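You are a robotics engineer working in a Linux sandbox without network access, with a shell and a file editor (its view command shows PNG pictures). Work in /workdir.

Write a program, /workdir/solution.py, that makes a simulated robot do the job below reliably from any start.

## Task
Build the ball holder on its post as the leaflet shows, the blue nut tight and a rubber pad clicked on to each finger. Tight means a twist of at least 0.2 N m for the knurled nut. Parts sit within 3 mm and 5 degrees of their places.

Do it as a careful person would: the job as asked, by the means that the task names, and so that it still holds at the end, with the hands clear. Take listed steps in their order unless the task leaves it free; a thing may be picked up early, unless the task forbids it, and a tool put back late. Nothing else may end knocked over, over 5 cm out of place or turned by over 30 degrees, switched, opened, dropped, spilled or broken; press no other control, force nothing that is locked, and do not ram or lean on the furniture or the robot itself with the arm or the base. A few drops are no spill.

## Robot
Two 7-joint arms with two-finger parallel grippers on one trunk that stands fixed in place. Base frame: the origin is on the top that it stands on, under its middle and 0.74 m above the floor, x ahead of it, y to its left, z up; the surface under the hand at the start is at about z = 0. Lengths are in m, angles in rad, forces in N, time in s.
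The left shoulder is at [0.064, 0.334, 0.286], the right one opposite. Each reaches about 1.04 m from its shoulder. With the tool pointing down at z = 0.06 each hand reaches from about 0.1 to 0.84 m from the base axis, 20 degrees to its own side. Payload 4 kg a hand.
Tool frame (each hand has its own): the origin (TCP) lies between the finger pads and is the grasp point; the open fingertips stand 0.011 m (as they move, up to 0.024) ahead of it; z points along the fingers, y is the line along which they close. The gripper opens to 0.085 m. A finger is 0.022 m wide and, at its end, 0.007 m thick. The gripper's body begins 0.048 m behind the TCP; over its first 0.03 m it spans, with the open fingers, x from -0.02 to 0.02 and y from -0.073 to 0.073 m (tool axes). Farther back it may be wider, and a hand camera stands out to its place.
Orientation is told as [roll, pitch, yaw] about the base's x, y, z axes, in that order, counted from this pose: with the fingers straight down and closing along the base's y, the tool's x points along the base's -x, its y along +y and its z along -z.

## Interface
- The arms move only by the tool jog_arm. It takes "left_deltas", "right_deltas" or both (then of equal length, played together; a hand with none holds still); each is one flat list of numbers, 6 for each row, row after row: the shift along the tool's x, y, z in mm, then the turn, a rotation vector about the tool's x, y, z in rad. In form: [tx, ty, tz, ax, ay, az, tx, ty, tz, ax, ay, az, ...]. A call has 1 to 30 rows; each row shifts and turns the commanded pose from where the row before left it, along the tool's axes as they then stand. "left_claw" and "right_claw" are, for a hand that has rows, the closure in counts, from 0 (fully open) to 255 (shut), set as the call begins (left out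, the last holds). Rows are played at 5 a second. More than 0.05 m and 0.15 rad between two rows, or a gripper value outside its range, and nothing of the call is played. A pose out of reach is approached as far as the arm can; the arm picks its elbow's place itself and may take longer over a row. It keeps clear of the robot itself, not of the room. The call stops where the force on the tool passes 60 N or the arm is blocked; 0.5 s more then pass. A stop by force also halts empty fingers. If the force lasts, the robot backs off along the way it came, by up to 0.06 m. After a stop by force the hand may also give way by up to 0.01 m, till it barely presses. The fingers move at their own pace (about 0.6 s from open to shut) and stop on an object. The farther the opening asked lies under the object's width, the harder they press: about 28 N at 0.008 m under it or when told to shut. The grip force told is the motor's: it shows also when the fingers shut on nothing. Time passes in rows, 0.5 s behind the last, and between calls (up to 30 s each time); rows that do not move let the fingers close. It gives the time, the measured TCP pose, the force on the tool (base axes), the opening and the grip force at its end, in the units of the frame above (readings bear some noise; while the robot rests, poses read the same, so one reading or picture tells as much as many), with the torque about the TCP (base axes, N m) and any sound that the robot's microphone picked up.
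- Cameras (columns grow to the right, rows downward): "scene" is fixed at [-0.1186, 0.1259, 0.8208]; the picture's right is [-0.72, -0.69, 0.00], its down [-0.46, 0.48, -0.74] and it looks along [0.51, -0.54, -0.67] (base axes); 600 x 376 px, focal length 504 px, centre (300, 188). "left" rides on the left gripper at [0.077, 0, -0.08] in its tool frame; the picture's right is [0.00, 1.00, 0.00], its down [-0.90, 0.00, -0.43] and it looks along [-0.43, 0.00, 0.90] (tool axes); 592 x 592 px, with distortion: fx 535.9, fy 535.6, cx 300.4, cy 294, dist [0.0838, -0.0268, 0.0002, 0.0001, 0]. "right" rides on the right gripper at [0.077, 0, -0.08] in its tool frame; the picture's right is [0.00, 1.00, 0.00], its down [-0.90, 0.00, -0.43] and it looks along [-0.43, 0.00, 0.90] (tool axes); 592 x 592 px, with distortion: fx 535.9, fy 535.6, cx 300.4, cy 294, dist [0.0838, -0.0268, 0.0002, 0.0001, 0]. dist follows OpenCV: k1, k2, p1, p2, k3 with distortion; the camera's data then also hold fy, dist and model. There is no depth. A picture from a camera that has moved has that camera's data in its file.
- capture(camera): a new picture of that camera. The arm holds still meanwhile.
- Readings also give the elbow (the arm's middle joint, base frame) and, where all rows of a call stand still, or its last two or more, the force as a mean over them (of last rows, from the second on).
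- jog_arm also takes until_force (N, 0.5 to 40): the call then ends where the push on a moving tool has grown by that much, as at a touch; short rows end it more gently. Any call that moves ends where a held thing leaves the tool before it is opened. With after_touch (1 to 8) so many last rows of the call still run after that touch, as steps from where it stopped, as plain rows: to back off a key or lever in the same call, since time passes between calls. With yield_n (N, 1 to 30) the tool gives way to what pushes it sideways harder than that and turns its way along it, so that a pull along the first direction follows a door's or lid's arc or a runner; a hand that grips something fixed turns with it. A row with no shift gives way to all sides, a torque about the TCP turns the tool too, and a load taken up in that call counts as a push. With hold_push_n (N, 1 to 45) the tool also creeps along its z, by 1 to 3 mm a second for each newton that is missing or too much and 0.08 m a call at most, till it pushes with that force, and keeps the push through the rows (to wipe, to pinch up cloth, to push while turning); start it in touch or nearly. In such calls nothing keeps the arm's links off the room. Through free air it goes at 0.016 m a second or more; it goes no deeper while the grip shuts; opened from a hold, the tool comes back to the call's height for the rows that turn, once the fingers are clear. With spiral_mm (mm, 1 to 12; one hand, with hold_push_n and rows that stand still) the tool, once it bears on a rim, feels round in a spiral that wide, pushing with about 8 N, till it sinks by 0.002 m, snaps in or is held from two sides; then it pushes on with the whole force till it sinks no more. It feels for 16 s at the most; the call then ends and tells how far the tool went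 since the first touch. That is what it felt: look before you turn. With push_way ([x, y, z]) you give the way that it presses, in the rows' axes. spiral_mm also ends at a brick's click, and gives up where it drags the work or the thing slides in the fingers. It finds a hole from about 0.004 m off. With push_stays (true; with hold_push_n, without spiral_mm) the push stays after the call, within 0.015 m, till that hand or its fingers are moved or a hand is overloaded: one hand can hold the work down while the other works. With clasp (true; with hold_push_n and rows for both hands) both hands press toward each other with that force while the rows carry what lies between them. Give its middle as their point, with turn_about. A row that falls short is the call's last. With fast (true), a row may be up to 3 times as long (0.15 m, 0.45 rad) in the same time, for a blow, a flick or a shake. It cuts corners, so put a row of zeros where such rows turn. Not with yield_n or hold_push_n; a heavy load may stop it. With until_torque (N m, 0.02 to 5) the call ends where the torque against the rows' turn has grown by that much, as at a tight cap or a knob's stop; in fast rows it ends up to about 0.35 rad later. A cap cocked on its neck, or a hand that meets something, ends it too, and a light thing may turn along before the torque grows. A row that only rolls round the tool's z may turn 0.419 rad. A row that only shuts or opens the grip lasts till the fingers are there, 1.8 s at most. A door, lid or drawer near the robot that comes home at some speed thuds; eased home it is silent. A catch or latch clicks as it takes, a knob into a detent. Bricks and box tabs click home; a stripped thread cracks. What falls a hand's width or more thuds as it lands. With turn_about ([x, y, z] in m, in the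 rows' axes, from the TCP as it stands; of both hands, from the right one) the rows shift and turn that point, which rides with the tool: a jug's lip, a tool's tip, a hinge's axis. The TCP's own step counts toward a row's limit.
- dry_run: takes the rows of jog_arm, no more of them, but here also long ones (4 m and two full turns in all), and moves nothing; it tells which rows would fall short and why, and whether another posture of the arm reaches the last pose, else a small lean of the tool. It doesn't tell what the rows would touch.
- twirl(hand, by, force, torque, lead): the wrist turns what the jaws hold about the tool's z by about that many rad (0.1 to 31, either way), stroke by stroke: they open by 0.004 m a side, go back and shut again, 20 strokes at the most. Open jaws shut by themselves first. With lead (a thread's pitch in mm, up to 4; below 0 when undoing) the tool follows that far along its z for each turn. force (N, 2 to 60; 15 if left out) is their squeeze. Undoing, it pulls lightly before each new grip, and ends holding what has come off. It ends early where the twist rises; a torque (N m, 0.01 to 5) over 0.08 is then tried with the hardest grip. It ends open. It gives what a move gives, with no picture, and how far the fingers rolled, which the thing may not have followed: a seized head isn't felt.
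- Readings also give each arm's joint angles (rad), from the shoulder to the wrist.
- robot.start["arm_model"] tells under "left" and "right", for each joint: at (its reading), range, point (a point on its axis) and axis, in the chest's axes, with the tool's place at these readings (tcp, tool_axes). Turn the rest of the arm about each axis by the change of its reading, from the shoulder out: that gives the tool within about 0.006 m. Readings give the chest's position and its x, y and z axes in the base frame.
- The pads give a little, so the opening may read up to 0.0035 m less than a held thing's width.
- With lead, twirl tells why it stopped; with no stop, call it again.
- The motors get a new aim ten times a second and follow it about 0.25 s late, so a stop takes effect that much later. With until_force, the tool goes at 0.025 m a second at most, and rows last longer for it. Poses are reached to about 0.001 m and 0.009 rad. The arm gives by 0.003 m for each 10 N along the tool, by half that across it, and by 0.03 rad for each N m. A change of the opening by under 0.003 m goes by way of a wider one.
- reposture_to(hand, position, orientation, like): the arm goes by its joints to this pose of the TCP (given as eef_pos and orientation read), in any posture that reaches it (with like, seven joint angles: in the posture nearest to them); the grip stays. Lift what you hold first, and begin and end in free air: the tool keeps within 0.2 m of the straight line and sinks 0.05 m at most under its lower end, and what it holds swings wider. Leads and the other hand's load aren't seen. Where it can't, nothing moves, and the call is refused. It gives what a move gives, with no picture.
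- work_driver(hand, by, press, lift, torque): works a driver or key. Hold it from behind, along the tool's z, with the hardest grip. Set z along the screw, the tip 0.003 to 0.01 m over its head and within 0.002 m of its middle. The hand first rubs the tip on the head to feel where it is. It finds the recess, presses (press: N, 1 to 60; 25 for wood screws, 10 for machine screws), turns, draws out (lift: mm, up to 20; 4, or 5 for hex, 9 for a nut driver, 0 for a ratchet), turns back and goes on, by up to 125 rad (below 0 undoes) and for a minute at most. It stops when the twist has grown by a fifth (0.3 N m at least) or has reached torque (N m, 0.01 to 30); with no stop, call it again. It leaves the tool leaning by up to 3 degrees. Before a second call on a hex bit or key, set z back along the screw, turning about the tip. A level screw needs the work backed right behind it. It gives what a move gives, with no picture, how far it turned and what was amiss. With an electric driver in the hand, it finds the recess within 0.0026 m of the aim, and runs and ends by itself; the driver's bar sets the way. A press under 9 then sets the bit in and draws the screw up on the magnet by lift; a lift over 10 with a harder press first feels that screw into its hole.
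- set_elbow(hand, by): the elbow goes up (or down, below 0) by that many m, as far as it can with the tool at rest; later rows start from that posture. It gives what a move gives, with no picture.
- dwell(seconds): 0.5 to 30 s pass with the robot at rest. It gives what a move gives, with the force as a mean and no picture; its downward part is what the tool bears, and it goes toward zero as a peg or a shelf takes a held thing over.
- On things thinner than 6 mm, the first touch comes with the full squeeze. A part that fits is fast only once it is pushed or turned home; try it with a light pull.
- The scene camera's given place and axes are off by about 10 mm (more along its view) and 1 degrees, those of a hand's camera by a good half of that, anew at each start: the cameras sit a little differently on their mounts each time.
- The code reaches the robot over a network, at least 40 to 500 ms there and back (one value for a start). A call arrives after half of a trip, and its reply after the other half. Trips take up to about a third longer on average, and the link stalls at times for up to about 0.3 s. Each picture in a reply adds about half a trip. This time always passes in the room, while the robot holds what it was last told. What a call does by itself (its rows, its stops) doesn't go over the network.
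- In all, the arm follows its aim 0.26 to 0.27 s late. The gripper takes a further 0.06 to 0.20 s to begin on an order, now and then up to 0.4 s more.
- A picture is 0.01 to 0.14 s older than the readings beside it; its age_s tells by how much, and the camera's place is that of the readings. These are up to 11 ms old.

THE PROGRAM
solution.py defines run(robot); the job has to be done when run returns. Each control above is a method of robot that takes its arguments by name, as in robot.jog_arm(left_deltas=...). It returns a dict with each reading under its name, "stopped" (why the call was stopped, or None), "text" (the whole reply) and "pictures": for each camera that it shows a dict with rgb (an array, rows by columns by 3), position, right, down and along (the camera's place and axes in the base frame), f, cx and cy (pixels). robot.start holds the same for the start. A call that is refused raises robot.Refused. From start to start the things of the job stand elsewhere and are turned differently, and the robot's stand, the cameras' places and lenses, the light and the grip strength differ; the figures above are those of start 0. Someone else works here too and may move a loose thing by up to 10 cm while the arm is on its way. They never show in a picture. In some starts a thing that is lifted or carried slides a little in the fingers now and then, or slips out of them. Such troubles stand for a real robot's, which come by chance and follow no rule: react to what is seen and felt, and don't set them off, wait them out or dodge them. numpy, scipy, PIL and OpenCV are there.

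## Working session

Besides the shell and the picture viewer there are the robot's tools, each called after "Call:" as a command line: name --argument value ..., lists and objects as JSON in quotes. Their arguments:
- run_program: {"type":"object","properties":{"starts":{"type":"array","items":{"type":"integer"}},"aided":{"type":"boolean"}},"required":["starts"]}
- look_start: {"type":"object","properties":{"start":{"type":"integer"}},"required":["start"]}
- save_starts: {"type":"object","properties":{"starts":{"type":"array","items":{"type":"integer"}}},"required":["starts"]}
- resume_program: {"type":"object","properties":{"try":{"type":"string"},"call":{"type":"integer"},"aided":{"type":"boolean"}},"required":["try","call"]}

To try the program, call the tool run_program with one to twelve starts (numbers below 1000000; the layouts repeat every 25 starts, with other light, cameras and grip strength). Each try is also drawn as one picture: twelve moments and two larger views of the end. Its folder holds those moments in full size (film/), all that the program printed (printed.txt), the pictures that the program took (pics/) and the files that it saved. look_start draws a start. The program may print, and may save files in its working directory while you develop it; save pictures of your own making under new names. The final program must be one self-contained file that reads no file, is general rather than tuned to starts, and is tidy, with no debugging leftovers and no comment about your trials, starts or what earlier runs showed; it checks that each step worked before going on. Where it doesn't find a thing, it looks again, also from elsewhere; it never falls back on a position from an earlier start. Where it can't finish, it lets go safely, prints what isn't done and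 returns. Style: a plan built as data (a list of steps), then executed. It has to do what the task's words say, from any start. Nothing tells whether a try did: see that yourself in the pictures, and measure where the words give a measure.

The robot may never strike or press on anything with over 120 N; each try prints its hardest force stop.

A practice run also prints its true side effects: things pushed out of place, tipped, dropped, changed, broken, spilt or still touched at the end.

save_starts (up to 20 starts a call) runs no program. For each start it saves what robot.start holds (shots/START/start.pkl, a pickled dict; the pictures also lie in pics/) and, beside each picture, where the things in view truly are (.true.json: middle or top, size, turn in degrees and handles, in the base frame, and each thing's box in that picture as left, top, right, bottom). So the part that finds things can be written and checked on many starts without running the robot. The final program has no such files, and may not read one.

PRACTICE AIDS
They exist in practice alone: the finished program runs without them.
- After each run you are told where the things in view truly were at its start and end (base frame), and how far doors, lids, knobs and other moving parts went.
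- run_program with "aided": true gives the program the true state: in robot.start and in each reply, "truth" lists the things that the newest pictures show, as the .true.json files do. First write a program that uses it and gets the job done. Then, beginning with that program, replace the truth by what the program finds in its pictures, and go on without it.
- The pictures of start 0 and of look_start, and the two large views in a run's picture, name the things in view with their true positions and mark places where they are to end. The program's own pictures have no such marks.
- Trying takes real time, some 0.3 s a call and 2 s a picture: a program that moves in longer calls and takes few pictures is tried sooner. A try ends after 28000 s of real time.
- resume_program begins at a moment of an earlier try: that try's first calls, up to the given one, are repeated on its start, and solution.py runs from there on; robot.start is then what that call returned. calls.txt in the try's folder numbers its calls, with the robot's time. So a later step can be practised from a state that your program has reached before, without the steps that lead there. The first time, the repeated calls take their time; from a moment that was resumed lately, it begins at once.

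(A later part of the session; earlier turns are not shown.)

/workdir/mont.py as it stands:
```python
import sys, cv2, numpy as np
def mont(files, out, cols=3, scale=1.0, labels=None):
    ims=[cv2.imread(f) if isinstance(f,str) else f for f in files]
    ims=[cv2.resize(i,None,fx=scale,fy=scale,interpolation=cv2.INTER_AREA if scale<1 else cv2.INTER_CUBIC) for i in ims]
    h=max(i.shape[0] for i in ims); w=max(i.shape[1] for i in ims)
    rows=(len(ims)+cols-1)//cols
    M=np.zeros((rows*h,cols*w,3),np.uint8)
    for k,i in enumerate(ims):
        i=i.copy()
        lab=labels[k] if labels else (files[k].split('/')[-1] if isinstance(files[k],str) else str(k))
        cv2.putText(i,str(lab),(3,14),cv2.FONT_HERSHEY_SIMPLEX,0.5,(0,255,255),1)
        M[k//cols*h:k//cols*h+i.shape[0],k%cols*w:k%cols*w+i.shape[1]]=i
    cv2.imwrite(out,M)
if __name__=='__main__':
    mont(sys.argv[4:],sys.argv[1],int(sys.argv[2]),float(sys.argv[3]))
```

```bash
cd /workdir && cat src/a_geometry.py src/b_arm.py src/c_parts.py
```

```text
"""Builds the ball holder on its post, as its leaflet shows.

The hand cameras are calibrated on the post's plate and every part is found by
fitting its outline to the pictures. A holder finger lies on its side, so it is
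first stood up in a finger stand and then taken again by its heel. PLAN, at the
end of the file, lists the steps; each one checks its own result.

Lengths are in mm, angles in rad, and poses are 4 x 4 matrices.
"""
import heapq
from collections import namedtuple
from functools import lru_cache

import cv2
import numpy as np
from scipy.ndimage import gaussian_filter1d
from scipy.optimize import least_squares
from scipy.spatial.distance import cdist
from scipy.spatial.transform import Rotation

PI = np.pi
DEG = PI / 180


class Setback(Exception):
    """Something did not go as planned; the step may be tried again."""


# ---------------------------------------------------------------- geometry

def shift(x, y, z):
    x, y, z = np.broadcast_arrays(x, y, z)
    pose = np.tile(np.eye(4), x.shape + (1, 1))
    pose[..., 0, 3], pose[..., 1, 3], pose[..., 2, 3] = x, y, z
    return pose


def turn(axis, angle):
    i, j = (axis + 1) % 3, (axis + 2) % 3
    pose = np.tile(np.eye(4), np.shape(angle) + (1, 1))
    pose[..., i, i] = pose[..., j, j] = np.cos(angle)
    pose[..., j, i], pose[..., i, j] = np.sin(angle), -np.sin(angle)
    return pose


def rx(angle):
    return turn(0, angle)


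def ry(angle):
    return turn(1, angle)


def rz(angle):
    return turn(2, angle)


def nudge(step):
    """The pose for a shift and a rotation vector."""
    pose = shift(*step[:3])
    pose[:3, :3] = Rotation.from_rotvec(step[3:6]).as_matrix()
    return pose


def step_of(pose):
    return np.r_[pose[:3, 3], Rotation.from_matrix(pose[:3, :3]).as_rotvec()]


def inv(pose):
    return np.linalg.inv(pose)


def carry(pose, points):
    """Points given in a frame, in the frame that its pose is given in."""
    return np.asarray(points, float) @ pose[..., :3, :3].swapaxes(-1, -2) + pose[..., None, :3, 3]


def at(pose):
    return pose[..., :3, 3]


def norm(vectors):
    return np.linalg.norm(vectors, axis=-1)


def apart(a, b):
    return norm(at(a) - at(b))


def yaw_of(pose):
    return np.arctan2(pose[1, 0], pose[0, 0])


def tilt_of(pose):
    return np.arccos(np.clip(pose[2, 2], -1, 1))


def wrapped(angle):
    return (angle + PI) % (2 * PI) - PI


def levelled(pose, z):
    return shift(*at(pose)[:2], z) @ rz(yaw_of(pose))


def raised(pose, height):
    return shift(0, 0, height) @ pose


def backed(pose, length):
    return pose @ shift(0, 0, -length)


def grid(*axes):
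    return [a.ravel() for a in np.meshgrid(*axes, indexing="ij")]


def angles(count):
    return np.arange(count) * 2 * PI / count


def ring(radius, z, count=36, phase=0.0):
    a = phase + angles(count)
    return np.c_[radius * np.cos(a), radius * np.sin(a), np.full(count, z)]


def lathe(*profile):
    return np.vstack([ring(radius, z) for radius, z in profile])


def rect(x0, x1, y0, y1, z):
    return np.array([[x0, y0, z], [x1, y0, z], [x1, y1, z], [x0, y1, z]], float)


def block(x0, x1, y0, y1, z0, z1):
    return np.vstack([rect(x0, x1, y0, y1, z0), rect(x0, x1, y0, y1, z1)])


DOWN = ry(PI)


# ---------------------------------------------------------------- the arms

JOINT_LOW = np.array([-3.05, -2.19, -3.05, 0.25, -3.05, -2.04, -3.05])
JOINT_HIGH = np.array([3.05, 2.19, 3.05, 2.56, 3.05, 2.04, 3.05])
ARM_TWISTS = np.array([0, -0.45, 0.45, -0.9, 0.9, -1.35, 1.35])
WRIST_TO_TCP = 309.4
FULL_OPENING = 85.0
BODY_BALLS = np.array([
    [0, 0, -82, 38], [0, 0, -115, 43], [0, 0, -150, 47], [0, 0, -190, 47], [0, 0, -230, 47],
    [0, 0, -270, 47], [0, 0, -310, 52], [82, 0, -97, 30], [52, 0, -118, 26],
    [52, 22, -165, 30], [52, -22, -165, 30]], float)


def tip_reach(opening):
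    """How far the fingertips stand ahead of the TCP at an opening."""
    return np.sqrt(57.15 ** 2 - (opening / 2 - 5.1) ** 2) - 32.3


def jaw_balls(opening):
    """Balls (x, y, z, radius) that fill the gripper's two fingers."""
    y, tip = opening / 2, tip_reach(opening)
    balls = [(x, y + out, tip - 1, 1) for x in (-10, 0, 10) for out in (1, 6)]
    balls += [(x, y + 3.7, tip - back, 3.7) for x in (-7.5, 7.5) for back in (5, 12, 19, 27)]
    balls += [(x, y + out, tip - back, r) for x in (-5, 5) for out, back, r in ((10, 35, 9), (18, 49, 13))]
    balls += [(0, y / 2 + 34, -52, 17), (0, 55, -76, 17), (0, y / 2 + 4, -52, 19)]
    balls = np.array(balls, float)
    return np.vstack([balls, balls * [1, -1, 1, 1]])


def jaw_blocks(opening):
    """Blocks that cover what the fingers hide from the hand's camera."""
    y, tip = opening / 2, tip_reach(opening)
    blocks = np.array([block(-11.3, 11.3, y - 0.5, y + 7.5, tip - 45, tip + 0.5),
                       block(-14, 14, y + 1, y + 22, tip - 60, tip - 20)])
    return np.vstack([blocks, blocks * [1, -1, 1]])


def carry_balls(pose, balls):
    centres = carry(pose, balls[:, :3])
    return np.concatenate([centres, np.broadcast_to(balls[:, 3:], centres.shape[:-1] + (1,))], -1)


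class Arm:
    """Kinematics of one arm; the left one is the mirror image of the right one."""

    def __init__(self, side):
        self.sign = 1 if side == "right" else -1
        self.shoulder = np.array([60, -330 * self.sign, 285.5])
        self.upper = np.array([0, -11.8 * self.sign, 420.9])
        self.fore = np.array([0, 13.1 * self.sign, 314.3])

    def frames(self, q):
        """The frames at the elbow, the wrist and the TCP."""
        s, q = self.sign, np.moveaxis(q, -1, 0)
        elbow = shift(*self.shoulder) @ rz(s * q[0]) @ ry(q[1]) @ shift(*self.upper)
        wrist = elbow @ rz(-s * q[2]) @ ry(q[3]) @ shift(*self.fore)
        return elbow, wrist, wrist @ rz(-s * q[4]) @ ry(q[5]) @ rz(PI - s * q[6]) @ shift(0, 0, WRIST_TO_TCP)

    def tool(self, q):
        return self.frames(q)[2]

    def link_balls(self, q):
        """Balls along the upper arm (6) and the forearm (5)."""
        elbow, wrist, _ = (at(frame)[..., None, :] for frame in self.frames(q))
        upper = self.shoulder + (elbow - self.shoulder) * np.linspace(1 / 6, 1, 6)[:, None]
        fore = elbow + (wrist - elbow) * np.linspace(0.17, 0.83, 5)[:, None]
        centres = np.concatenate([upper, fore], -2)
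        return np.concatenate([centres, np.full(centres.shape[:-1] + (1,), 58.0)], -1)

    def solve(self, poses, twists=ARM_TWISTS):
        """Joint angles for each pose, upper arm twist and wrist flip; NaN where there are none."""
        s, poses = self.sign, poses[..., None, :, :]
        reach = at(backed(poses, WRIST_TO_TCP)) - self.shoulder
        (_, a, upper), (_, b, fore) = self.upper, self.fore
        along, across = upper * fore, -a * fore * np.sin(s * twists)
        need = (norm(reach) ** 2 - a * a - b * b - upper ** 2 - fore ** 2) / 2 - a * b * np.cos(twists)
        with np.errstate(invalid="ignore"):
            bend = np.arctan2(across, along) + np.arccos(need / np.hypot(along, across))
            twist = np.broadcast_to(twists, bend.shape)
            limb = at(shift(*self.upper) @ rz(-s * twist) @ ry(bend) @ shift(*self.fore))
            out = np.sqrt(limb[..., 0] ** 2 + limb[..., 2] ** 2 - reach[..., 2] ** 2)
        lean = np.arctan2(out, reach[..., 2]) - np.arctan2(limb[..., 0], limb[..., 2])
        swing = np.arctan2(reach[..., 1], reach[..., 0]) - np.arctan2(limb[..., 1], out)
        rest = (rz(swing) @ ry(lean) @ rz(-s * twist) @ ry(bend)).swapaxes(-1, -2) @ poses
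        postures = []
        for flip in (1, -1):
            roll = np.arctan2(flip * rest[..., 1, 2], flip * rest[..., 0, 2])
            pitch = flip * np.arccos(np.clip(rest[..., 2, 2], -1, 1))
            spin = np.arctan2(flip * rest[..., 2, 1], -flip * rest[..., 2, 0])
            postures.append(np.stack([s * swing, lean, twist, bend, -s * roll, pitch, s * (PI - spin)], -1))
        return wrapped(np.concatenate(postures, -2))


def slack(q):
    """How far the joints are from the nearest end of their ranges."""
    return np.nan_to_num(np.minimum(q - JOINT_LOW, JOINT_HIGH - q).min(-1), nan=-1)


def effort(q0, q1):
    change = np.abs(q1 - q0)
    return change.max(-1) + 0.15 * change.sum(-1)



# ---------------------------------------------------------------- the parts

# A piece is a convex body or the rim of a hole. Its cue is the mix of red, green
# and blue that rises outward across its edge.
Piece = namedtuple("Piece", "points cue is_hole", defaults=(False,))
# A solid is a box or an upright drum in its own frame, to be kept clear of.
Solid = namedtuple("Solid", "pose half radius")
# Tones are the ranges of green, blue and brightness, counted from the mat's.
Kind = namedtuple("Kind", "name pieces solids tones height rests")

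DARK, ORANGE, BLUE, GREY = (0.33, 0.33, 0.33), (-1, 0, 1), (0, 1, -1), (-1.5, 3, -1.5)


def slab(x0, x1, y0, y1, z0, z1, frame=np.eye(4)):
    middle = shift((x0 + x1) / 2, (y0 + y1) / 2, (z0 + z1) / 2)
    return Solid(frame @ middle, np.array([x1 - x0, y1 - y0, z1 - z0]) / 2, 0)


def drum(radius, z0, z1, frame=np.eye(4)):
    return Solid(frame @ shift(0, 0, (z0 + z1) / 2), np.array([0, 0, (z1 - z0) / 2]), radius)


def hole(points):
    return Piece(points, DARK, True)


COLLAR_TOP, HEX_TOP, STUD_TOP = 34.0, 58.0, 90.0
POST = Kind(
    "post",
    [Piece(np.vstack([block(-49.5, 49.5, -49.5, 49.5, 0, 8), block(-50, 50, -50, 50, 0.5, 7.5)]), GREY),
     Piece(lathe((16, 8), (16, COLLAR_TOP)), None), Piece(lathe((8, COLLAR_TOP), (8, HEX_TOP)), None),
     Piece(lathe((4.2, HEX_TOP), (4.2, STUD_TOP)), None)],
    [slab(-50, 50, -50, 50, 0, 12), drum(16, 0, COLLAR_TOP), drum(7.5, 0, HEX_TOP), drum(4, 0, STUD_TOP)],
    [(-0.5, -0.07), (0.02, 0.6), (-1.8, 0.3)], 8, rz(np.arange(-2, 3) * 0.15))

HUB_HEIGHT = 26.0
SOCKETS = rz(angles(6)) @ shift(20.5, 0, HUB_HEIGHT)
HUB = Kind(
    "hub",
    [Piece(lathe((28, 0), (29, 1), (29, 25), (28, HUB_HEIGHT)), GREY), hole(ring(7.75, HUB_HEIGHT, 6, PI / 6))]
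    + [hole(carry(socket, rect(-4.88, 4.88, -5.38, 5.38, 0))) for socket in SOCKETS],
    [drum(29, 0, HUB_HEIGHT)],
    [(-0.4, -0.06), (-0.3, 0.25), (-0.7, 0.35)], 20, rz(angles(24)[:4]))

STAND_HEIGHT = 22.0
STAND_HOLES = shift(-20, np.array([-46, 0, 46]), STAND_HEIGHT)
STAND = Kind(
    "finger stand",
    [Piece(block(-35, 35, -68, 68, 0, STAND_HEIGHT), GREY)]
    + [hole(carry(place, rect(-5.2, 5.2, -5.8, 5.8, 0))) for place in STAND_HOLES],
    [slab(-35, 35, -68, 68, 0, STAND_HEIGHT)],
    [(-0.4, -0.06), (-0.45, 0.15), (0.1, 2)], 18, rz(angles(36)))

# A holder finger's origin is where its tenon meets its heel, with x toward its knob.
TENON_LENGTH = 18.0
PEG = shift(59.5, 0, 45)
PEG_LENGTH = 9.0
SPINDLE = shift(12, 0, 3.9) @ ry(56.7 * DEG)
SPINDLE_PROFILE = list(zip((3.3, 4.66, 5.28, 6.38, 8.04, 9.47, 10.25, 9.86, 8.5, 7.0), range(0, 60, 6)))
FINGER = Kind(
    "holder finger",
    [Piece(points, DARK) for points in (
        block(-4.5, 4.5, -5, 5, -TENON_LENGTH, 6), block(-4.5, 14.5, -5, 5, 0, 6),
        carry(PEG, lathe((4.7, -18), (8.2, -13), (8.2, -0.5), (7.7, 0))),
        carry(PEG, lathe((3.7, 0), (3.7, PEG_LENGTH - 1.3), (2.4, PEG_LENGTH))),
        carry(SPINDLE, lathe(*SPINDLE_PROFILE[:3])), carry(SPINDLE, lathe(*SPINDLE_PROFILE[2:4])),
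        carry(SPINDLE, lathe(*SPINDLE_PROFILE[3:])))],
    [slab(-4.5, 4.5, -5, 5, -TENON_LENGTH, 6), slab(-4.5, 14.5, -5, 5, 0, 6), drum(5.5, 0, 16, SPINDLE),
     drum(10, 20, 52, SPINDLE), drum(8.2, -16, 0, PEG), drum(3.7, 0, PEG_LENGTH, PEG)],
    [(-0.5, -0.04), (-0.4, 0.2), (-4, -0.6)], 10,
    (rz(angles(24))[:, None] @ shift(0, 0, 10) @ ry(PI / 2) @ rz(angles(6) + PI / 2) @ shift(0, 0, -26)
     @ inv(SPINDLE)).reshape(-1, 4, 4))

DISC_HEIGHT = 8.0
DISC = Kind(
    "clamp disc",
    [Piece(lathe((21.3, 0), (22, 0.7), (22, 7.3), (21.3, DISC_HEIGHT)), GREY), hole(ring(4.7, DISC_HEIGHT))],
    [drum(22, 0, DISC_HEIGHT)],
    [(-0.4, -0.05), (-0.35, 0.2), (-0.4, 1)], 7, rz(np.zeros(1)))

NUT_HEIGHT = 15.0
NUT = Kind(
    "knurled nut",
    [Piece(lathe((13.5, 6), (13.5, NUT_HEIGHT)), BLUE), Piece(lathe((7, 0), (7, 6)), BLUE),
     hole(ring(4.3, NUT_HEIGHT))],
    [drum(13.5, 0, NUT_HEIGHT)],
    [(-0.9, -0.1), (0.35, 3), (-1.6, 1)], 12, rz(np.zeros(1)))

PAD_HEIGHT = 17.3
PAD = Kind(
    "rubber pad",
    [Piece(lathe((9.8, 0), *((10.5 * np.cos(a), 10.6 + 6.7 * np.sin(a)) for a in np.linspace(0, 1.45, 7))), ORANGE)],
    [drum(10.5, 0, PAD_HEIGHT)],
    [(-0.35, 0.3), (-4, -0.6), (-1.6, 1)], 10, rz(np.zeros(1)))

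# The leaflet leans back from its foot, which lies along its y axis.
LEAFLET_FACE = ry(36 * DEG)
LEAFLET = Kind("leaflet", [], [slab(0, 60, -212, 212, 0, 330, LEAFLET_FACE), slab(60, 200, -212, 212, 0, 80)],
               [(-0.4, -0.06), (-0.45, 0.15), (0.1, 2)], 0, None)

# The workplace around the post: back wall, side wall, bins and the next station.
SURROUNDINGS = [slab(450, 600, -900, 1400, 0, 1200), slab(-500, 600, -800, -585, 0, 1200),
                slab(207, 450, 250, 700, 0, 130), slab(-300, 450, 450, 1000, 0, 90), slab(270, 450, 600, 1100, 0, 280)]
ANY_LEAFLET = slab(215, 450, -290, 290, 0, 270)
BENCH_TOP = slab(-2000, 2000, -2000, 2000, -100, 0)
CAMERA_POLE = [drum(78, 0, 135), drum(30, 0, 1000)]
ARM_COLUMN = [drum(50, 0, 200), drum(68, 200, 350)]


class Thing:
    """A part, where it was last seen, and whether it has been built in."""

    def __init__(self, kind, pose):
        self.kind, self.pose = kind, pose
        self.is_fitted = self.is_lost = False

    @property
    def middle(self):
        return carry(self.pose, points_of(self.kind)).mean(0)

    @property
    def solids(self):
        return placed(self.kind.solids, self.pose)


def points_of(kind):
    return np.vstack([piece.points for piece in kind.pieces])


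def balls_of(kind):
    """Small balls spread over a part, to test it against solids."""
    points = np.vstack([piece.points[::1 if len(piece.points) < 20 else 5] for piece in kind.pieces])
    return np.c_[points, np.zeros(len(points))]


def placed(solids, pose):
    return [solid._replace(pose=pose @ solid.pose) for solid in solids]


HORIZON = 40.0


def clearance(balls, solids):
    """For each set of balls, its distance from the solids, up to HORIZON."""
    flat = balls.reshape(-1, 4)
    centres, radii = flat[:, :3], flat[:, 3]
    under = centres[:, 2] - radii
    least = np.full(len(flat), HORIZON)
    low, high = (centres - radii[:, None]).min(0) - HORIZON, (centres + radii[:, None]).max(0) + HORIZON
    for pose, half, radius in solids:
        extent = np.abs(pose[:3, :3]) @ (half + [radius, radius, 0])
        if (at(pose) + extent < low).any() or (at(pose) - extent > high).any():
            continue
        near = np.flatnonzero(under < pose[2, 3] + extent[2] + HORIZON)
        x, y, z = (np.abs((centres[near] - at(pose)) @ pose[:3, :3]) - half).T
        side = np.hypot(np.maximum(x, 0), np.maximum(y, 0)) + np.minimum(np.maximum(x, y), 0) - radius
        gap = np.hypot(np.maximum(side, 0), np.maximum(z, 0)) + np.minimum(np.maximum(side, z), 0)
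        least[near] = np.minimum(least[near], gap - radii[near])
    return least.reshape(balls.shape[:-1]).min(-1)


def ball_clearance(balls, others):
    gaps = cdist(balls.reshape(-1, 4)[:, :3], others[:, :3]) - others[:, 3]
    return (gaps.min(1).reshape(balls.shape[:-1]) - balls[..., 3]).min(-1)
```

```bash
cd /workdir && cat src/d_vision.py src/e_hand.py
```

```text
# ---------------------------------------------------------------- pictures

TONE_MIX = np.array([[-0.5, 1, -0.5], [-1, 0, 1], [1 / 3, 1 / 3, 1 / 3]], np.float32)
MAT_GREEN = 0.135
FLAT = (5, 5, 0, 0, 0, 0.2)
FREE = (5, 5, 3, 0.15, 0.15, 0.15)

# Support is the share of the outline in view that lies on an edge; seen is the share in view.
Match = namedtuple("Match", "pose support seen")


def told_pose(picture):
    pose = shift(*(1000 * np.asarray(picture["position"])))
    pose[:3, :3] = Rotation.from_matrix(np.array([picture[k] for k in ("right", "down", "along")]).T).as_matrix()
    return pose


def sample(image, pixels):
    pixels = pixels.astype(np.float32)
    return cv2.remap(image, pixels[..., 0], pixels[..., 1], cv2.INTER_LINEAR, borderMode=cv2.BORDER_CONSTANT)


def paint(image, pixels, value):
    hull = cv2.convexHull(np.round(np.clip(pixels, -2000, 2000) * 8).astype(np.int32))
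    cv2.fillConvexPoly(image, hull, float(value), shift=3)


class View:
    """One picture, the pose of its camera and the bodies that move with that camera."""

    def __init__(self, picture, pose, jaws=(), mat=None):
        self.pose, self.jaws = pose, jaws
        self.rgb = picture["rgb"].astype(np.float32)
        self.focal = np.array([picture["f"], picture.get("fy", picture["f"])])
        self.centre = np.array([picture["cx"], picture["cy"]])
        self.lens = picture.get("dist", np.zeros(5))
        tone = np.log(cv2.GaussianBlur(self.rgb, (0, 0), 0.7) + 4) @ TONE_MIX.T
        lit = tone[::4, ::4][tone[::4, ::4, 2] > 3.5]
        green = np.percentile(lit[:, 0], 90) if mat is None else mat[0]
        on_mat = lit[np.abs(lit[:, 0] - green) < 0.04]
        self.mat = np.median(on_mat, 0) if mat is None or len(on_mat) > 500 else mat
        self.tone = tone - self.mat
        self.rgb[..., 1] *= np.exp(MAT_GREEN - self.mat[0])

    def pixels(self, points):
        """Where points in the camera's frame show; far outside for those that do not."""
        k1, k2, p1, p2, k3 = self.lens
        x, y = np.moveaxis(points[..., :2] / np.maximum(points[..., 2:], 1), -1, 0)
        r2 = np.minimum(x * x + y * y, 1)
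        scale = 1 + r2 * (k1 + r2 * (k2 + r2 * k3) + 2 * (p1 * y + p2 * x) / np.maximum(r2, 1e-9))
        return np.stack([x * scale + p2 * r2, y * scale + p1 * r2], -1) * self.focal + self.centre

    def project(self, points):
        return self.pixels(carry(inv(self.pose), points))

    def holds(self, pixels, border=4):
        return ((pixels > border) & (pixels < np.array(self.rgb.shape[1::-1]) - 1 - border)).all(-1)

    def skyline(self, things=()):
        """For each pixel, the greatest height of the known bodies that show there."""
        bodies = [carry(t.pose, piece.points) for t in things for piece in t.kind.pieces if not piece.is_hole]
        image = np.full(self.rgb.shape[:2], -99, np.float32)
        for points in sorted(bodies, key=lambda p: p[:, 2].max()):
            if carry(inv(self.pose), points)[:, 2].min() > 5:
                paint(image, self.project(points), points[:, 2].max())
        for points in self.jaws:
            paint(image, self.project(points), 999)
        return cv2.dilate(image, np.ones((5, 5), np.uint8))

    def likeness(self, kind):
        """1 where a pixel has the colour of that kind, else -1."""
        low, high = np.array(kind.tones, float).T
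        return cv2.inRange(self.tone, low, high).astype(np.float32) / 127.5 - 1


def outline(view, kind, seen_as):
    """Points of a part's outline, their normals in the picture, and the pieces they lie on."""
    bodies = np.zeros(view.rgb.shape[:2], np.uint8)
    loops = []
    for number, piece in enumerate(kind.pieces):
        pixels = view.pixels(carry(seen_as, piece.points))
        order = cv2.convexHull(pixels.astype(np.float32), returnPoints=False).ravel()
        order = np.r_[order, order[0]]
        if not piece.is_hole:
            paint(bodies, pixels, 1)
        if piece.cue:
            sides = np.diff(pixels[order], axis=0)
            loops.append((number, piece.points[order], sides, np.r_[0, np.cumsum(norm(sides) + 1e-9)]))
    spacing = max(2.0, sum(loop[3][-1] for loop in loops) / 330)
    points, normals, pieces = [], [], []
    for number, corners, sides, run in loops:
        stations = np.arange(spacing / 2, run[-1], spacing)
        side = sides[np.searchsorted(run, stations) - 1]
        points.append(np.stack([np.interp(stations, run, c) for c in corners.T], 1))
        normals.append(np.c_[side[:, 1], -side[:, 0]] / norm(side)[:, None])
        pieces.append(np.full(len(stations), number))
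    points, normals, pieces = (np.concatenate(a) for a in (points, normals, pieces))
    beside = view.pixels(carry(seen_as, points)) + 2 * normals
    keep = np.array([piece.is_hole for piece in kind.pieces])[pieces] | (sample(bodies, beside[None])[0] == 0)
    return points[keep], normals[keep], pieces[keep]


def find_edges(view, pixels, normals, cues, is_hole, reach):
    """How far along each normal the edge lies, and whether there is one."""
    steps = np.arange(-reach - 2.5, reach + 2.6, 0.5)
    lines = pixels[:, None] + steps[:, None] * normals[:, None]
    aside = (normals[:, ::-1] * [1, -1])[:, None]

    colours = sum(sample(view.rgb, lines + k * aside) for k in (-1, 0, 1)) / 3
    strength, contrast = gaussian_filter1d(([np.log(colours + 6), colours] * cues[:, None]).sum(-1), 1.6, order=1) * 2
    strength[:, :5] = strength[:, -5:] = 0
    best = (strength * np.exp(-0.5 * (steps / reach) ** 2)).argmax(1)
    peaks = (strength >= np.roll(strength, 1, 1)) & (strength > np.roll(strength, -1, 1))
    peaks &= strength > 0.35 * strength.max(1, keepdims=True)
    best = np.clip(np.where(is_hole, len(steps) - 1 - peaks[:, ::-1].argmax(1), best), 4, len(steps) - 5)
    rows = np.arange(len(pixels))
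    found = strength[rows, best] > 0.025
    for _ in range(3):
        best = best + contrast[rows[:, None], best[:, None] + [-1, 0, 1]].argmax(1) - 1
    before, peak, after = contrast[rows[:, None], best[:, None] + [-1, 0, 1]].T
    found &= (peak >= before) & (peak >= after)
    return steps[best] + 0.25 * (before - after) / np.minimum(before - 2 * peak + after, -1e-6), found


def fit_outlines(sights, spread, reaches):
    """The numbers, expected within spread of 0, that lay each sight's outline on its edges.

    A sight is a view, its skyline, a kind, and a function from the numbers to
    the part's pose in the camera's frame.
    """
    probes = np.diag(np.asarray(spread, float))[np.flatnonzero(spread)]
    numbers, support, seen = np.zeros(len(probes)), 0.0, 0.0
    for reach in reaches:
        misses, slopes, total, in_view = [], [], 0, 0
        for view, skyline, kind, place in sights:
            poses = np.array([place((numbers + 0.01 * d) @ probes) for d in np.eye(len(probes) + 1)[:, 1:]])
            points, normals, pieces = outline(view, kind, poses[0])
            pixels = view.pixels(carry(poses, points))
            heights = carry(view.pose @ poses[0], points)[:, 2]
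            shown = view.holds(pixels[0], 6) & (sample(skyline, pixels[:1])[0] < heights + 1.5)
            total, in_view = total + len(points), in_view + shown.sum()
            if shown.any():
                pixels, normals, owners = pixels[:, shown], normals[shown], [kind.pieces[n] for n in pieces[shown]]
                offsets, found = find_edges(view, pixels[0], normals, np.array([p.cue for p in owners]),
                                            np.array([p.is_hole for p in owners]), reach)
                misses.append(offsets[found])
                slopes.append(((pixels[1:] - pixels[0]) * normals).sum(2).T[found] / 0.01)
        if sum(map(len, misses)) < 8:
            return numbers @ probes, 0.0, in_view / max(total, 1)
        misses, slopes, step = np.concatenate(misses), np.concatenate(slopes), np.zeros(len(probes))
        for softness in np.linspace(1, 0.25, 7) * reach:
            weighted = slopes.T / (1 + ((misses - slopes @ step) / softness) ** 2) * min(1, 6 / reach ** 2)
            step = np.linalg.solve(weighted @ slopes + np.eye(len(probes)), weighted @ misses - numbers)
        numbers = numbers + step
        support, seen = (np.abs(misses - slopes @ step) < 1.2).sum() / in_view, in_view / total
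    return numbers @ probes, support, seen


def match(view, skyline, kind, pose, spread, frame=None, slop=3.0):
    """Fit a part from a pose that is within slop of the true one; spread is given in frame."""
    frame = shift(*carry(pose, points_of(kind)).mean(0)) if frame is None else frame
    to_camera, in_frame = inv(view.pose) @ frame, inv(frame) @ pose
    reach = max(4.0, slop * view.focal[0] / apart(view.pose, frame))
    reaches = np.round(np.r_[reach, np.geomspace(reach, 2.5, 4), 2.5] * 2) / 2
    step, support, seen = fit_outlines([(view, skyline, kind, lambda s: to_camera @ nudge(s) @ in_frame)],
                                       spread, reaches)
    return Match(frame @ nudge(step) @ in_frame, support, seen)


@lru_cache(None)
def templates(name, cell):
    """For each rest pose of a kind, its shape from above: positive inside, negative around."""
    kind = KINDS[name]
    size = int(norm(carry(kind.rests, points_of(kind))[..., :2]).max() / cell) + 6
    shapes = []
    for rest in kind.rests:
        inside = np.zeros((2 * size + 1, 2 * size + 1), np.float32)
        for piece in sorted(kind.pieces, key=lambda p: p.is_hole):
            paint(inside, carry(rest, piece.points)[:, :2] / cell + size, 0.001 if piece.is_hole else 1)
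        gap = cv2.distanceTransform((inside == 0).astype(np.uint8), cv2.DIST_L2, 3)
        around = ((gap > 1.5) & (gap < 4.5)).astype(np.float32)
        shapes.append((inside / inside.sum() - around / around.sum()) / 2)
    return shapes


def spot(view, skyline, kind, centre, span, least=0.45):
    """Places near centre that look like that kind: for each, the likeliest poses, best first."""
    cell = np.ptp(points_of(kind)[:, 0]).clip(45, 100) / 25
    axis = np.arange(-span, span, cell)
    x, y = np.meshgrid(centre[0] + axis, centre[1] + axis)
    pixels = view.project(np.dstack([x, y, np.full(x.shape, kind.height)]))
    chart = sample(view.likeness(kind) * (skyline < kind.height + 1), pixels)
    if (chart > 0).sum() < 20:
        return []
    scores = np.array([cv2.filter2D(chart, -1, shape, borderType=cv2.BORDER_CONSTANT)
                       for shape in templates(kind.name, cell)])
    best, x, y, scores = scores.max(0).ravel(), x.ravel(), y.ravel(), scores.reshape(len(scores), -1)
    radius, places = np.ptp(points_of(kind)[:, 0]) * 0.45, []
    while best.max() > least and len(places) < 10:
        near = np.flatnonzero((np.hypot(x - x[best.argmax()], y - y[best.argmax()]) < radius) & (best > 0))
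        peaks = near[scores[:, near].argmax(1)]
        ranked = np.argsort(-scores[np.arange(len(scores)), peaks])[:6]
        places.append([shift(x[peaks[n]], y[peaks[n]], 0) @ kind.rests[n] for n in ranked])
        best[near] = 0
    return places


KINDS = {kind.name: kind for kind in (POST, HUB, STAND, FINGER, DISC, NUT, PAD)}


# ---------------------------------------------------------------- moving a hand

JOINT_LEVERS = np.array([700, 700, 500, 600, 300, 330, 110])
TRAVEL_MARGIN = 12.0
STILL = [np.zeros(6)]

# A way to one of several goals: its number, and the posture from which the tool goes straight to it.
Way = namedtuple("Way", "cost hand number posture")


class Dropped(Setback):
    """The part has left the fingers."""


class Hand:
    """One arm with its gripper and camera."""

    def __init__(self, cell, side):
        self.cell, self.side, self.arm = cell, side, Arm(side)
        self.column = placed(ARM_COLUMN, shift(*self.arm.shoulder[:2], 0))
        self.mount = inv(self.tool) @ told_pose(cell.readings["pictures"][side])
        self.rest = self.posture
        self.mat = None
        self.load, self.hold, self.held_width = None, None, 0.0

    def read(self, name):
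        return np.array(self.cell.readings[f"{self.side}_{name}"], float)

    @property
    def tool(self):
        pose = shift(*(1000 * self.read("eef_pos")))
        pose[:3, :3] = Rotation.from_euler("xyz", self.read("orientation")).as_matrix()
        return pose @ DOWN

    @property
    def posture(self):
        return self.read("joint angles")

    @property
    def opening(self):
        return 1000 * float(self.read("width"))

    @property
    def other(self):
        return next(hand for hand in self.cell.hands if hand is not self)

    def order(self, control, **arguments):
        """Call a control and return why it stopped, if it did."""
        self.cell.readings = getattr(self.cell.robot, control)(**arguments)
        if self.load:
            self.load.pose = self.tool @ self.hold
            if self.opening < self.held_width - 4:
                self.load.is_lost, self.load = True, None
                raise Dropped("the part left the fingers")
        return self.cell.readings["stopped"]

    def jog(self, rows, opening=None, **guards):
        if opening is not None:
            guards[f"{self.side}_claw"] = int(round(255 * (1 - min(opening / FULL_OPENING, 1))))
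        return self.order("jog_arm", **{f"{self.side}_deltas": np.ravel(rows).tolist()}, **guards)

    def rows_to(self, goal, stride):
        """Rows that take the tool straight to the goal."""
        pose = self.tool
        way, spin = at(goal) - at(pose), step_of(inv(pose) @ goal)[3:]
        count = min(int(max(norm(way) / stride, norm(spin) / 0.1)) + 1, 26)
        rows = []
        for _ in range(count):
            rows.append(np.r_[way @ pose[:3, :3], spin] / count)
            pose = pose @ nudge(rows[-1])
        return rows

    def glide(self, goal, opening=None, stride=25, **guards):
        """Go straight to the goal through free air and come to rest."""
        if self.jog(self.rows_to(goal, stride) + STILL, opening, **guards):
            raise Setback(f"the hand met something: {self.cell.readings['stopped']}")

    def look(self):
        picture = self.cell.robot.capture(camera=self.side)["pictures"][self.side]
        view = View(picture, self.tool @ self.mount, carry(self.tool, jaw_blocks(self.opening)), self.mat)
        record(self, view)  # dev
        return view

    def balls(self, opening, load=None, hold=None):
        """Balls in the tool's frame that fill the gripper and its load."""
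        carried = [carry_balls(hold, balls_of(load.kind))] if load else []
        return np.vstack([BODY_BALLS, jaw_balls(opening)] + carried)

    def other_arm(self):
        other = self.other
        posture = other.rest if self.cell.active is other else other.posture
        return np.vstack([other.arm.link_balls(posture), carry_balls(other.arm.tool(posture), other.balls(85))])

    def tool_room(self, tools, balls, ignore):
        balls = carry_balls(tools, balls)
        solids = self.cell.solids(ignore) + self.column + self.other.column
        return np.minimum(clearance(balls, solids), ball_clearance(balls, self.other_arm()))

    def link_room(self, postures):
        links, body = self.arm.link_balls(postures), carry_balls(self.arm.tool(postures), BODY_BALLS)
        folded = norm(links[..., :4, None, :3] - body[..., None, :, :3]) - links[..., :4, None, 3] - body[..., None, :, 3]
        around = clearance(links, self.cell.solids([self.load, self.other.load]) + self.other.column + [BENCH_TOP])
        return np.minimum.reduce([folded.min((-1, -2)), around, ball_clearance(links, self.other_arm())]) - 8

    def room(self, postures):
        """The clearance of the whole arm, as it now holds its fingers and its load."""
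        tools, balls = self.arm.tool(postures), self.balls(self.opening, self.load, self.hold)
        return np.minimum.reduce([self.tool_room(tools, balls, [self.load]), self.link_room(postures),
                                  clearance(carry_balls(tools, balls), [BENCH_TOP])])

    def ways(self, entries, goals, costs, balls, ignore=(), start=None, need=0.5):
        """The ways to the goals, each by a straight move from its entry, cheapest first."""
        first, last = self.arm.solve(entries), self.arm.solve(goals)
        spare = np.minimum(slack(first), slack(last))
        start = self.posture if start is None else start
        cost = (costs[:, None] + effort(start, first) + 0.4 * np.abs(first[..., 2])
                + 5 * np.maximum(0.35 - spare, 0) + 3 * np.maximum(0.3 - np.abs(last[..., 5]), 0))
        cost[(spare < 0.1) | ~(np.abs(last - first).max(-1) < 0.9)] = np.inf
        open_to = np.flatnonzero(np.isfinite(cost).any(1))
        if not len(open_to):
            return
        tools = entries[open_to] + (goals - entries)[open_to] * np.linspace(0, 1, 5)[:, None, None, None]
        room = self.tool_room(tools, balls, ignore).min(0)
        room[clearance(carry_balls(tools[-1], balls[balls[:, 3] > 0]), [BENCH_TOP]) < 0.3] = -1
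        cost[open_to] += np.where(room < need, np.inf, 0.2 * np.maximum(need + 10 - room, 0))[:, None]
        order = np.argsort(cost, None)[:np.isfinite(cost).sum()]
        for batch in np.array_split(order, len(order) // 30 + 1) if len(order) else ():
            numbers, branches = np.unravel_index(batch, cost.shape)
            free = self.link_room(np.array([first[numbers, branches], last[numbers, branches]])).min(0) > 5
            for number, branch in zip(numbers[free], branches[free]):
                yield Way(cost[number, branch], self, number, first[number, branch])

    def ways_to(self, poses, costs):
        """The ways to poses in free air."""
        balls = self.balls(self.opening, self.load, self.hold)
        return self.ways(poses, poses, costs, balls, [self.load], need=TRAVEL_MARGIN + 3)

    def detours(self, start, goal):
        """Free postures above and around the direct way."""
        between = np.linspace(start, goal, 5)
        lifted = shift(*grid([0, -90], [0], [40, 110, 220]))[:, None] @ self.arm.tool(between)
        x, y, yaw = grid([230, 380], self.arm.shoulder[1] + self.arm.sign * np.array([0, 250]), angles(4))
        found = []
        for poses, near in ((lifted, between[:, None]), (shift(x, y, 340) @ rz(yaw) @ DOWN, between[2])):
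            options = self.arm.solve(poses)
            cost = np.where(slack(options) > 0.08, effort(near, options), np.inf)
            best = np.take_along_axis(options, cost.argmin(-1)[..., None, None], -2)[..., 0, :]
            found.append(best[np.isfinite(cost.min(-1))])
        found = np.vstack(found)
        return found[self.room(found) > TRAVEL_MARGIN]

    def route(self, goal, refusals):
        """The postures of the cheapest free way to the goal."""
        start = self.posture
        nodes = np.vstack([start, goal, self.detours(start, goal)])
        margins = np.minimum(self.room(nodes) - 1.5, TRAVEL_MARGIN)
        to_goal = effort(nodes, goal)
        queue, done = [(0.0, 0.0, (0,))], set()
        while queue:
            _, cost, path = heapq.heappop(queue)
            node = path[-1]
            if node in done or (path[-2:] == (0, 1) and refusals):
                continue
            if len(path) > 1:
                a, b = nodes[path[-2]], nodes[node]
                room = self.room(np.linspace(a, b, int(np.abs(b - a) @ JOINT_LEVERS / 18) + 2))
                if room.min() < margins[list(path[-2:])].min():
                    continue
            if node == 1:
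                return nodes[list(path[1:])]
            done.add(node)
            for other, more in enumerate(effort(nodes[node], nodes) + 0.25):
                heapq.heappush(queue, (cost + more + to_goal[other], cost + more, path + (other,)))
        raise Setback("no free way for the arm")

    def swing(self, start, goal):
        """Go by the joints, in legs over which the tool stays near a straight line."""
        path = at(self.arm.tool(np.linspace(start, goal, 11)))
        bow = norm(path - np.linspace(path[0], path[-1], 11)).max()
        if bow > 130 or path[:, 2].min() < path[[0, -1], 2].min() - 35:
            self.swing(start, (start + goal) / 2)
            self.swing((start + goal) / 2, goal)
            return
        pose = self.arm.tool(goal)
        if self.order("reposture_to", hand=self.side, position=(at(pose) / 1000).tolist(), like=goal.tolist(),
                      orientation=Rotation.from_matrix((pose @ DOWN)[:3, :3]).as_euler("xyz").tolist()):
            raise Setback(f"the arm met something: {self.cell.readings['stopped']}")

    def travel(self, goal):
        """Go to a posture by a free way, after the other arm has made room."""
        if self.cell.active is not self:
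            self.other.travel(self.other.rest)
            self.cell.active = self
        for refusals in range(2):
            try:
                for posture in self.route(goal, refusals) if np.abs(goal - self.posture).max() > 0.01 else ():
                    self.swing(self.posture, posture)
                return
            except self.cell.robot.Refused as refusal:
                log("refused", refusal)
        raise Setback("the arm refused its way")


def cheapest(ways_by_hand):
    """The cheapest of the hands' ways; changing hands costs extra."""
    firsts = [way for way in (next(iter(ways), None) for ways in ways_by_hand) if way]
    if not firsts:
        raise Setback("no way to reach it")
    return min(firsts, key=lambda way: way.cost + 3 * (way.hand is not way.hand.cell.active))
```

```bash
cd /workdir && cat src/f_cell.py src/z_plan.py lib.py det.py fake.py
```

```text
# ---------------------------------------------------------------- finding things

WANTED = {STAND.name: 2, HUB.name: 1, FINGER.name: 6, DISC.name: 1, NUT.name: 1, PAD.name: 6}


class Cell:
    """The robot and all that is known about its bench."""

    def __init__(self, robot):
        self.robot, self.readings = robot, robot.start
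        self.hands = [Hand(self, "right"), Hand(self, "left")]
        self.active = self.hands[1]
        self.workers = []
        self.post = None
        self.leaflet = None
        self.things = []

    def all(self, kind, **state):
        return [t for t in self.things if t.kind is kind and all(getattr(t, k) == v for k, v in state.items())]

    def others(self, *but):
        return [t for t in self.things if t not in but and not t.is_lost]

    def solids(self, ignore=()):
        around = placed(SURROUNDINGS + ([] if self.leaflet else [ANY_LEAFLET]), shift(*at(self.post.pose)))
        things = self.others(*ignore) + ([self.leaflet] if self.leaflet else [])
        return CAMERA_POLE + around + [solid for thing in things for solid in thing.solids]


def look_at(hands, target, distance, lean=0.0, yaw=None, aside=0.0):
    """Look at the target with one of the hands, as near to that lean and yaw as can be."""
    leans, sides, yaws = grid([0, 0.25, 0.5, 0.75], angles(6), angles(12))
    leans, sides, yaws = (a[(leans > 0) | (sides == 0)] for a in (leans, sides, yaws))
    cameras = shift(*target) @ rz(sides) @ ry(leans) @ rz(yaws - sides) @ DOWN @ shift(aside, abs(aside) / 2, -distance)
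    costs = 6 * np.abs(leans - lean) + (0 if yaw is None else 3 * np.abs(wrapped(yaws - yaw)))
    way = cheapest(hand.ways_to(cameras @ inv(hand.mount), costs) for hand in hands)
    way.hand.travel(way.posture)
    way.hand.jog(STILL, None if way.hand.load else FULL_OPENING)
    return way.hand, way.hand.look()


def best_match(view, skyline, kind, guesses, spread, slop=4.0):
    found = max((match(view, skyline, kind, guess, spread, slop=slop) for guess in guesses), key=lambda m: m.support)
    return match(view, skyline, kind, found.pose, spread, slop=1.5)


def posts_in(view, centre, span):
    skyline = view.skyline()
    found = [best_match(view, skyline, POST, guesses[:2], (5, 5, 10, 0.02, 0.02, 0.2))
             for guesses in spot(view, skyline, POST, centre, span, 0.3)]
    return sorted((m for m in found if m.support > 0.45 and norm(at(m.pose)) > 140), key=lambda m: -m.support)


def find_post(cell):
    """Find the post roughly, and give each arm a place to rest."""
    picture = cell.robot.capture(camera="scene")["pictures"]["scene"]
    found = posts_in(View(picture, told_pose(picture)), (300, -200), 550)
    for hand in cell.hands:
        found = found or posts_in(hand.look(), at(hand.tool), 450)
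    if not found:
        for hand in cell.hands:
            hand.glide(shift(-40, -50 * hand.arm.sign, 30) @ hand.tool, until_force=10)
        raise Setback("the post is not in view")
    cell.post = Thing(POST, levelled(found[0].pose, 0))
    cell.post.is_fitted = True
    cell.things = [cell.post]
    for hand in cell.hands[::-1]:
        side = cell.post.pose[1, 3] - 430 * hand.arm.sign
        side = min(side, -330) if hand.side == "right" else max(side, 330)
        x, y, yaw = grid([200, 280, 360], side + hand.arm.sign * np.array([-40, 0, 60, 250]), angles(8))
        hand.rest = cheapest([hand.ways_to(shift(x, y, 400) @ rz(yaw) @ DOWN, np.abs(y - side) / 40)]).posture
        if hand is cell.active:
            hand.travel(hand.rest)
    log("post", at(cell.post.pose), found[0].support)


def calibrate(cell, hand):
    """Find where the hand's camera truly sits, and the post with it, from several views of the plate."""
    views, tools, sights = [], [], []
    yaw = None
    for distance, lean, aside in ((330, 0, 0), (310, 0, 85), (190, 0.25, 0), (310, 0, -85), (220, 0.5, 0), (180, 0, 0)):
        _, view = look_at([hand], at(cell.post.pose), distance, lean, yaw, aside)
        if yaw is None:
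            yaw, turning = yaw_of(view.pose @ DOWN), -np.sign(hand.posture[6]) * hand.arm.sign
        yaw += 0.7 * turning
        found = posts_in(view, at(cell.post.pose), 130)
        if found:
            views.append(view)
            tools.append(hand.tool)
            sights.append(found[0])
            if len(views) == 1 and not cell.workers:
                cell.post.pose = levelled(found[0].pose, 0)
        log("calib", hand.side, distance, hand.posture, found and (at(found[0].pose), found[0].support))
    if len(views) < 4:
        raise Setback("the plate was not seen often enough")

    def plate_from(tool, numbers):
        return inv(tool @ hand.mount @ nudge(numbers[:6])) @ shift(*numbers[6:8], 0) @ cell.post.pose @ rz(numbers[8])

    def misses(numbers):
        corners = POST.pieces[0].points
        return np.ravel([view.pixels(carry(plate_from(tool, numbers), corners)) - view.project(carry(m.pose, corners))
                         for view, tool, m in zip(views, tools, sights)])

    rough = least_squares(misses, np.zeros(9), loss="soft_l1", x_scale="jac").x
    fine, support, _ = fit_outlines(
        [(view, view.skyline(), POST, lambda n, tool=tool: plate_from(tool, rough + n)) for view, tool in zip(views, tools)],
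        (3, 3, 3, 0.01, 0.01, 0.01, 3, 3, 0.02), (5, 4, 3, 2.5, 2.5))
    numbers = rough + fine
    log("calibrated", hand.side, numbers * [1, 1, 1, 1e3, 1e3, 1e3, 1, 1, 1e3], fine[:3], support)
    if support < 0.6:
        raise Setback("the views of the plate do not agree")
    hand.mount = hand.mount @ nudge(numbers[:6])
    hand.mat = np.median([view.mat for view in views], 0)
    cell.post.pose = shift(*numbers[6:8], 0) @ cell.post.pose @ rz(numbers[8])
    log("post", at(cell.post.pose), yaw_of(cell.post.pose) / DEG)
    cell.workers.append(hand)


def calibrate_cameras(cell):
    """Calibrate each hand that can work at the post."""
    for hand in cell.hands:
        above = raised(cell.post.pose, 150) @ rz(angles(4)) @ DOWN
        if hand not in cell.workers and (slack(hand.arm.solve(above)) > 0.15).any():
            calibrate(cell, hand)


def survey(cell):
    x0, y0 = at(cell.post.pose)[:2]
    for x, y in ((-130, 280), (130, 280), (130, 0), (-130, 0), (-130, -280), (130, -280)):
        hand, view = look_at(cell.workers, (max(x0 + x, 160), y0 + y, 0), 450)
        log("survey", hand.side, at(view.pose), hand.posture)


def run(robot):
    cv2.setNumThreads(1)
    cell = Cell(robot)
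    for step in (find_post, calibrate_cameras, survey):
        step(cell)
import glob,pickle,json,time,sys,os
def log(*a): pass
for _f in sorted(glob.glob('/workdir/src/[a-y]_*.py')): exec(compile(open(_f).read(),_f,'exec'))
from mont import mont
np.set_printoptions(precision=2,suppress=True,linewidth=170)
def bgr(v,g=0.7): return (255*(v.rgb[...,::-1]/255.)**g).astype(np.uint8)
def over(v,items,s=1,crop=None,im=None):
    im=bgr(v) if im is None else im; Q=[]
    for kind,pose in items:
        sa=inv(v.pose)@pose; p,n,_=outline(v,kind,sa); Q.append(v.pixels(carry(sa,p)))
    Q=np.vstack(Q) if Q else np.zeros((0,2)); o=np.zeros(2,int)
    if crop is not None and len(Q):
        o=np.clip(Q.min(0)-crop,0,560).astype(int); e=np.clip(Q.max(0)+crop,30,600).astype(int); im=im[o[1]:e[1],o[0]:e[0]]
        if s>20: s=s/max(im.shape[:2])
    im=cv2.resize(im,None,fx=s,fy=s,interpolation=cv2.INTER_CUBIC)
    for q in Q:
        x,y=np.round((q-o+0.5)*s-0.5).astype(int)
        if 0<=x<im.shape[1] and 0<=y<im.shape[0]: im[y:y+1+(s>2),x:x+1+(s>2)]=(0,0,255)
    return im
def toolpose(r,h):
    T=shift(*(1000*np.array(r[h+'_eef_pos']))); T[:3,:3]=Rotation.from_euler('xyz',r[h+'_orientation']).as_matrix(); return T@DOWN
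def load_views(run):
    out=[]
    with open(f'/workdir/runs/{run}/views.pkl','rb') as f:
        while True:
            try: out.append(pickle.load(f))
            except EOFError: break
    for side in('left','right'):
        fs=sorted((f for f in glob.glob(f'/workdir/runs/{run}/pics/*_{side}.png') if not os.path.basename(f).startswith('000_')),key=lambda f:int(os.path.basename(f).split('_')[0]))
        ds=[d for d in out if d['side']==side]
        for d,f in zip(ds,fs[-len(ds):] if len(fs)>len(ds) else fs): d['file']=f
    return out
def mkview(d,mount=None,mat='own'):
    p=dict(d['pic']); p['rgb']=cv2.imread(d['file'])[...,::-1].copy()
    return View(p,d['tool']@(d['mount'] if mount is None else mount),carry(d['tool'],jaw_blocks(d['opening'])),d['mat'] if isinstance(mat,str) else mat)
def resid(v,kind,pose,sk=None,reach=2.5):
    sa=inv(v.pose)@pose; p,n,k=outline(v,kind,sa); q=v.pixels(carry(sa,p))
    sk=v.skyline() if sk is None else sk
    sh=v.holds(q,6)&(sample(sk,q[None])[0]<carry(pose,p)[:,2]+1.5); p,n,k,q=p[sh],n[sh],k[sh],q[sh]
    if not len(p): return p,q,n,k,np.zeros(0),np.zeros(0,bool)
    o,f=find_edges(v,q,n,np.array([kind.pieces[i].cue for i in k]),np.array([kind.pieces[i].is_hole for i in k]),reach)
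    return p,q,n,k,o,f
def show(v,kind,pose,size=500,pad=12,sk=None,g=0.6):
    p,q,n,k,o,f=resid(v,kind,pose,sk)
    Q=v.project(carry(pose,points_of(kind))); a=np.clip(Q.min(0)-pad,0,560).astype(int); e=np.clip(Q.max(0)+pad,30,592).astype(int)
    im=bgr(v,g)[a[1]:e[1],a[0]:e[0]]; s=size/max(im.shape[:2]); im=cv2.resize(im,None,fx=s,fy=s,interpolation=cv2.INTER_CUBIC)
    P=lambda x: tuple(int(round(c)) for c in (x-a+0.5)*s-0.5)
    for qi,ni,oi,fi in zip(q,n,o,f):
        if fi: cv2.line(im,P(qi),P(qi+ni*oi*4),(0,255,0) if abs(oi)<1.2 else (0,0,255),1)
        else: cv2.circle(im,P(qi),1,(255,0,255),-1)
    return im
from lib import *
def finds(view,kind,things,centre,span):
    sk=view.skyline(things); out=[]
    for guesses in spot(view,np.where(sk>25,sk,0),kind,centre,span):
        mid=carry(guesses[0],points_of(kind)).mean(0); floor=max(sample(sk,view.project(mid[None])[None])[0,0],0)
        ray=at(view.pose)-mid; lift=shift(*(ray*floor/ray[2]))
        m=best_match(view,sk,kind,lift@np.array(guesses),FREE if kind is FINGER else FLAT)
        out.append(m)
    return out
if __name__=='__main__':
    P={0:(315,-480),5:(315,20),7:(265,-130),8:(315,-480),20:(315,20),21:(215,20)}; M=pickle.load(open('M8.pkl','rb'))
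    from collections import defaultdict
    G=defaultdict(list); B=defaultdict(list); miss=[]; FS=[]
    for r,p in P.items():
        for j,d in enumerate([d for d in load_views(f'008_start{r}') if d['mat'] is not None]):
            v=mkview(d,M[r,d['side']]@shift(0,0,0.45)); things=[Thing(POST,shift(*p,0))]; tr=d['truth']; tr=tr['things'] if isinstance(tr,dict) else tr
            t0=time.time(); got=[]
            for kind in (STAND,HUB,FINGER,DISC,NUT,PAD):
                for m in finds(v,kind,things,at(v.pose),300):
                    c=carry(m.pose,[[31.5,0,18]] if kind is FINGER else [[0,0,0]])[0]
                    T=[t for t in tr if t['name'].endswith(kind.name) and norm(np.array(t['centre'][:2])*1000-c[:2])<12]
                    if T:
                        got.append(T[0]); e=c-np.array(T[0]['centre'])*1000
                        if kind is FINGER: e=np.r_[e,tilt_of(m.pose)/DEG-T[0]['tilt']]; FS.append((r,j,m,T[0],e))
                        else: e=np.r_[e[:2],0,0]
                        G[kind.name].append(np.r_[m.support,m.seen,e])
                        if m.support>0.55 and kind in(STAND,HUB): things.append(Thing(kind,m.pose))
                    else: B[kind.name].append((r,j,round(float(m.support),2),round(float(m.seen),2),c.round().tolist()))
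            for t in tr:
                if any(t['name'].endswith(k) for k in KINDS) and t not in got and 'box' in t:
                    x0,y0,x1,y1=t['box']
                    if min(x0,y0)>6 and max(x1,y1)<586 and not(y1>350 and (x0<160 or x1>440)): miss.append((r,j,t['name'],t['box']))
    print('time per view',time.time()-t0)
    for k in G:
        a=np.array(G[k]); g=a[a[:,1]>0.8]; print(k,len(a),len(g),'support',np.percentile(g[:,0],[0,10,50]),'err sd',g[:,2:].std(0),'mean',g[:,2:].mean(0),'max',abs(g[:,2:]).max(0))
        print('   false',len(B[k]),sorted(B[k],key=lambda b:-b[2])[:4])
    print('missed',miss); pickle.dump([(r,j,tuple(m),T,e) for r,j,m,T,e in FS],open('FS.pkl','wb'))
    for r,j,m,T,e in FS:
        if m.seen>0.8 and (abs(e[3])>15 or m.support<0.75): print(r,j,T['centre'],T['tilt'],round(m.support,2),e)
from lib import *
def record(*a): pass
class Fake:
    """kinematic stand-in without pictures"""
    class Refused(Exception): pass
    def __init__(s,n):
        s.start=pickle.load(open(f'shots/{n}/start.pkl','rb')); s.r=dict(s.start); s.t=0; s.n=0
    def capture(s,camera): return s.start
    def reposture_to(s,hand,position,orientation,like):
        s.t+=0.6+np.abs(np.array(like)-s.r[hand+'_joint angles']).max()/0.33; s.n+=1
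        s.r=dict(s.r); s.r.update({hand+'_eef_pos':position,hand+'_orientation':orientation,hand+'_joint angles':like,'stopped':None}); return s.r
    def jog_arm(s,**k): s.r['stopped']=None; return s.r
```

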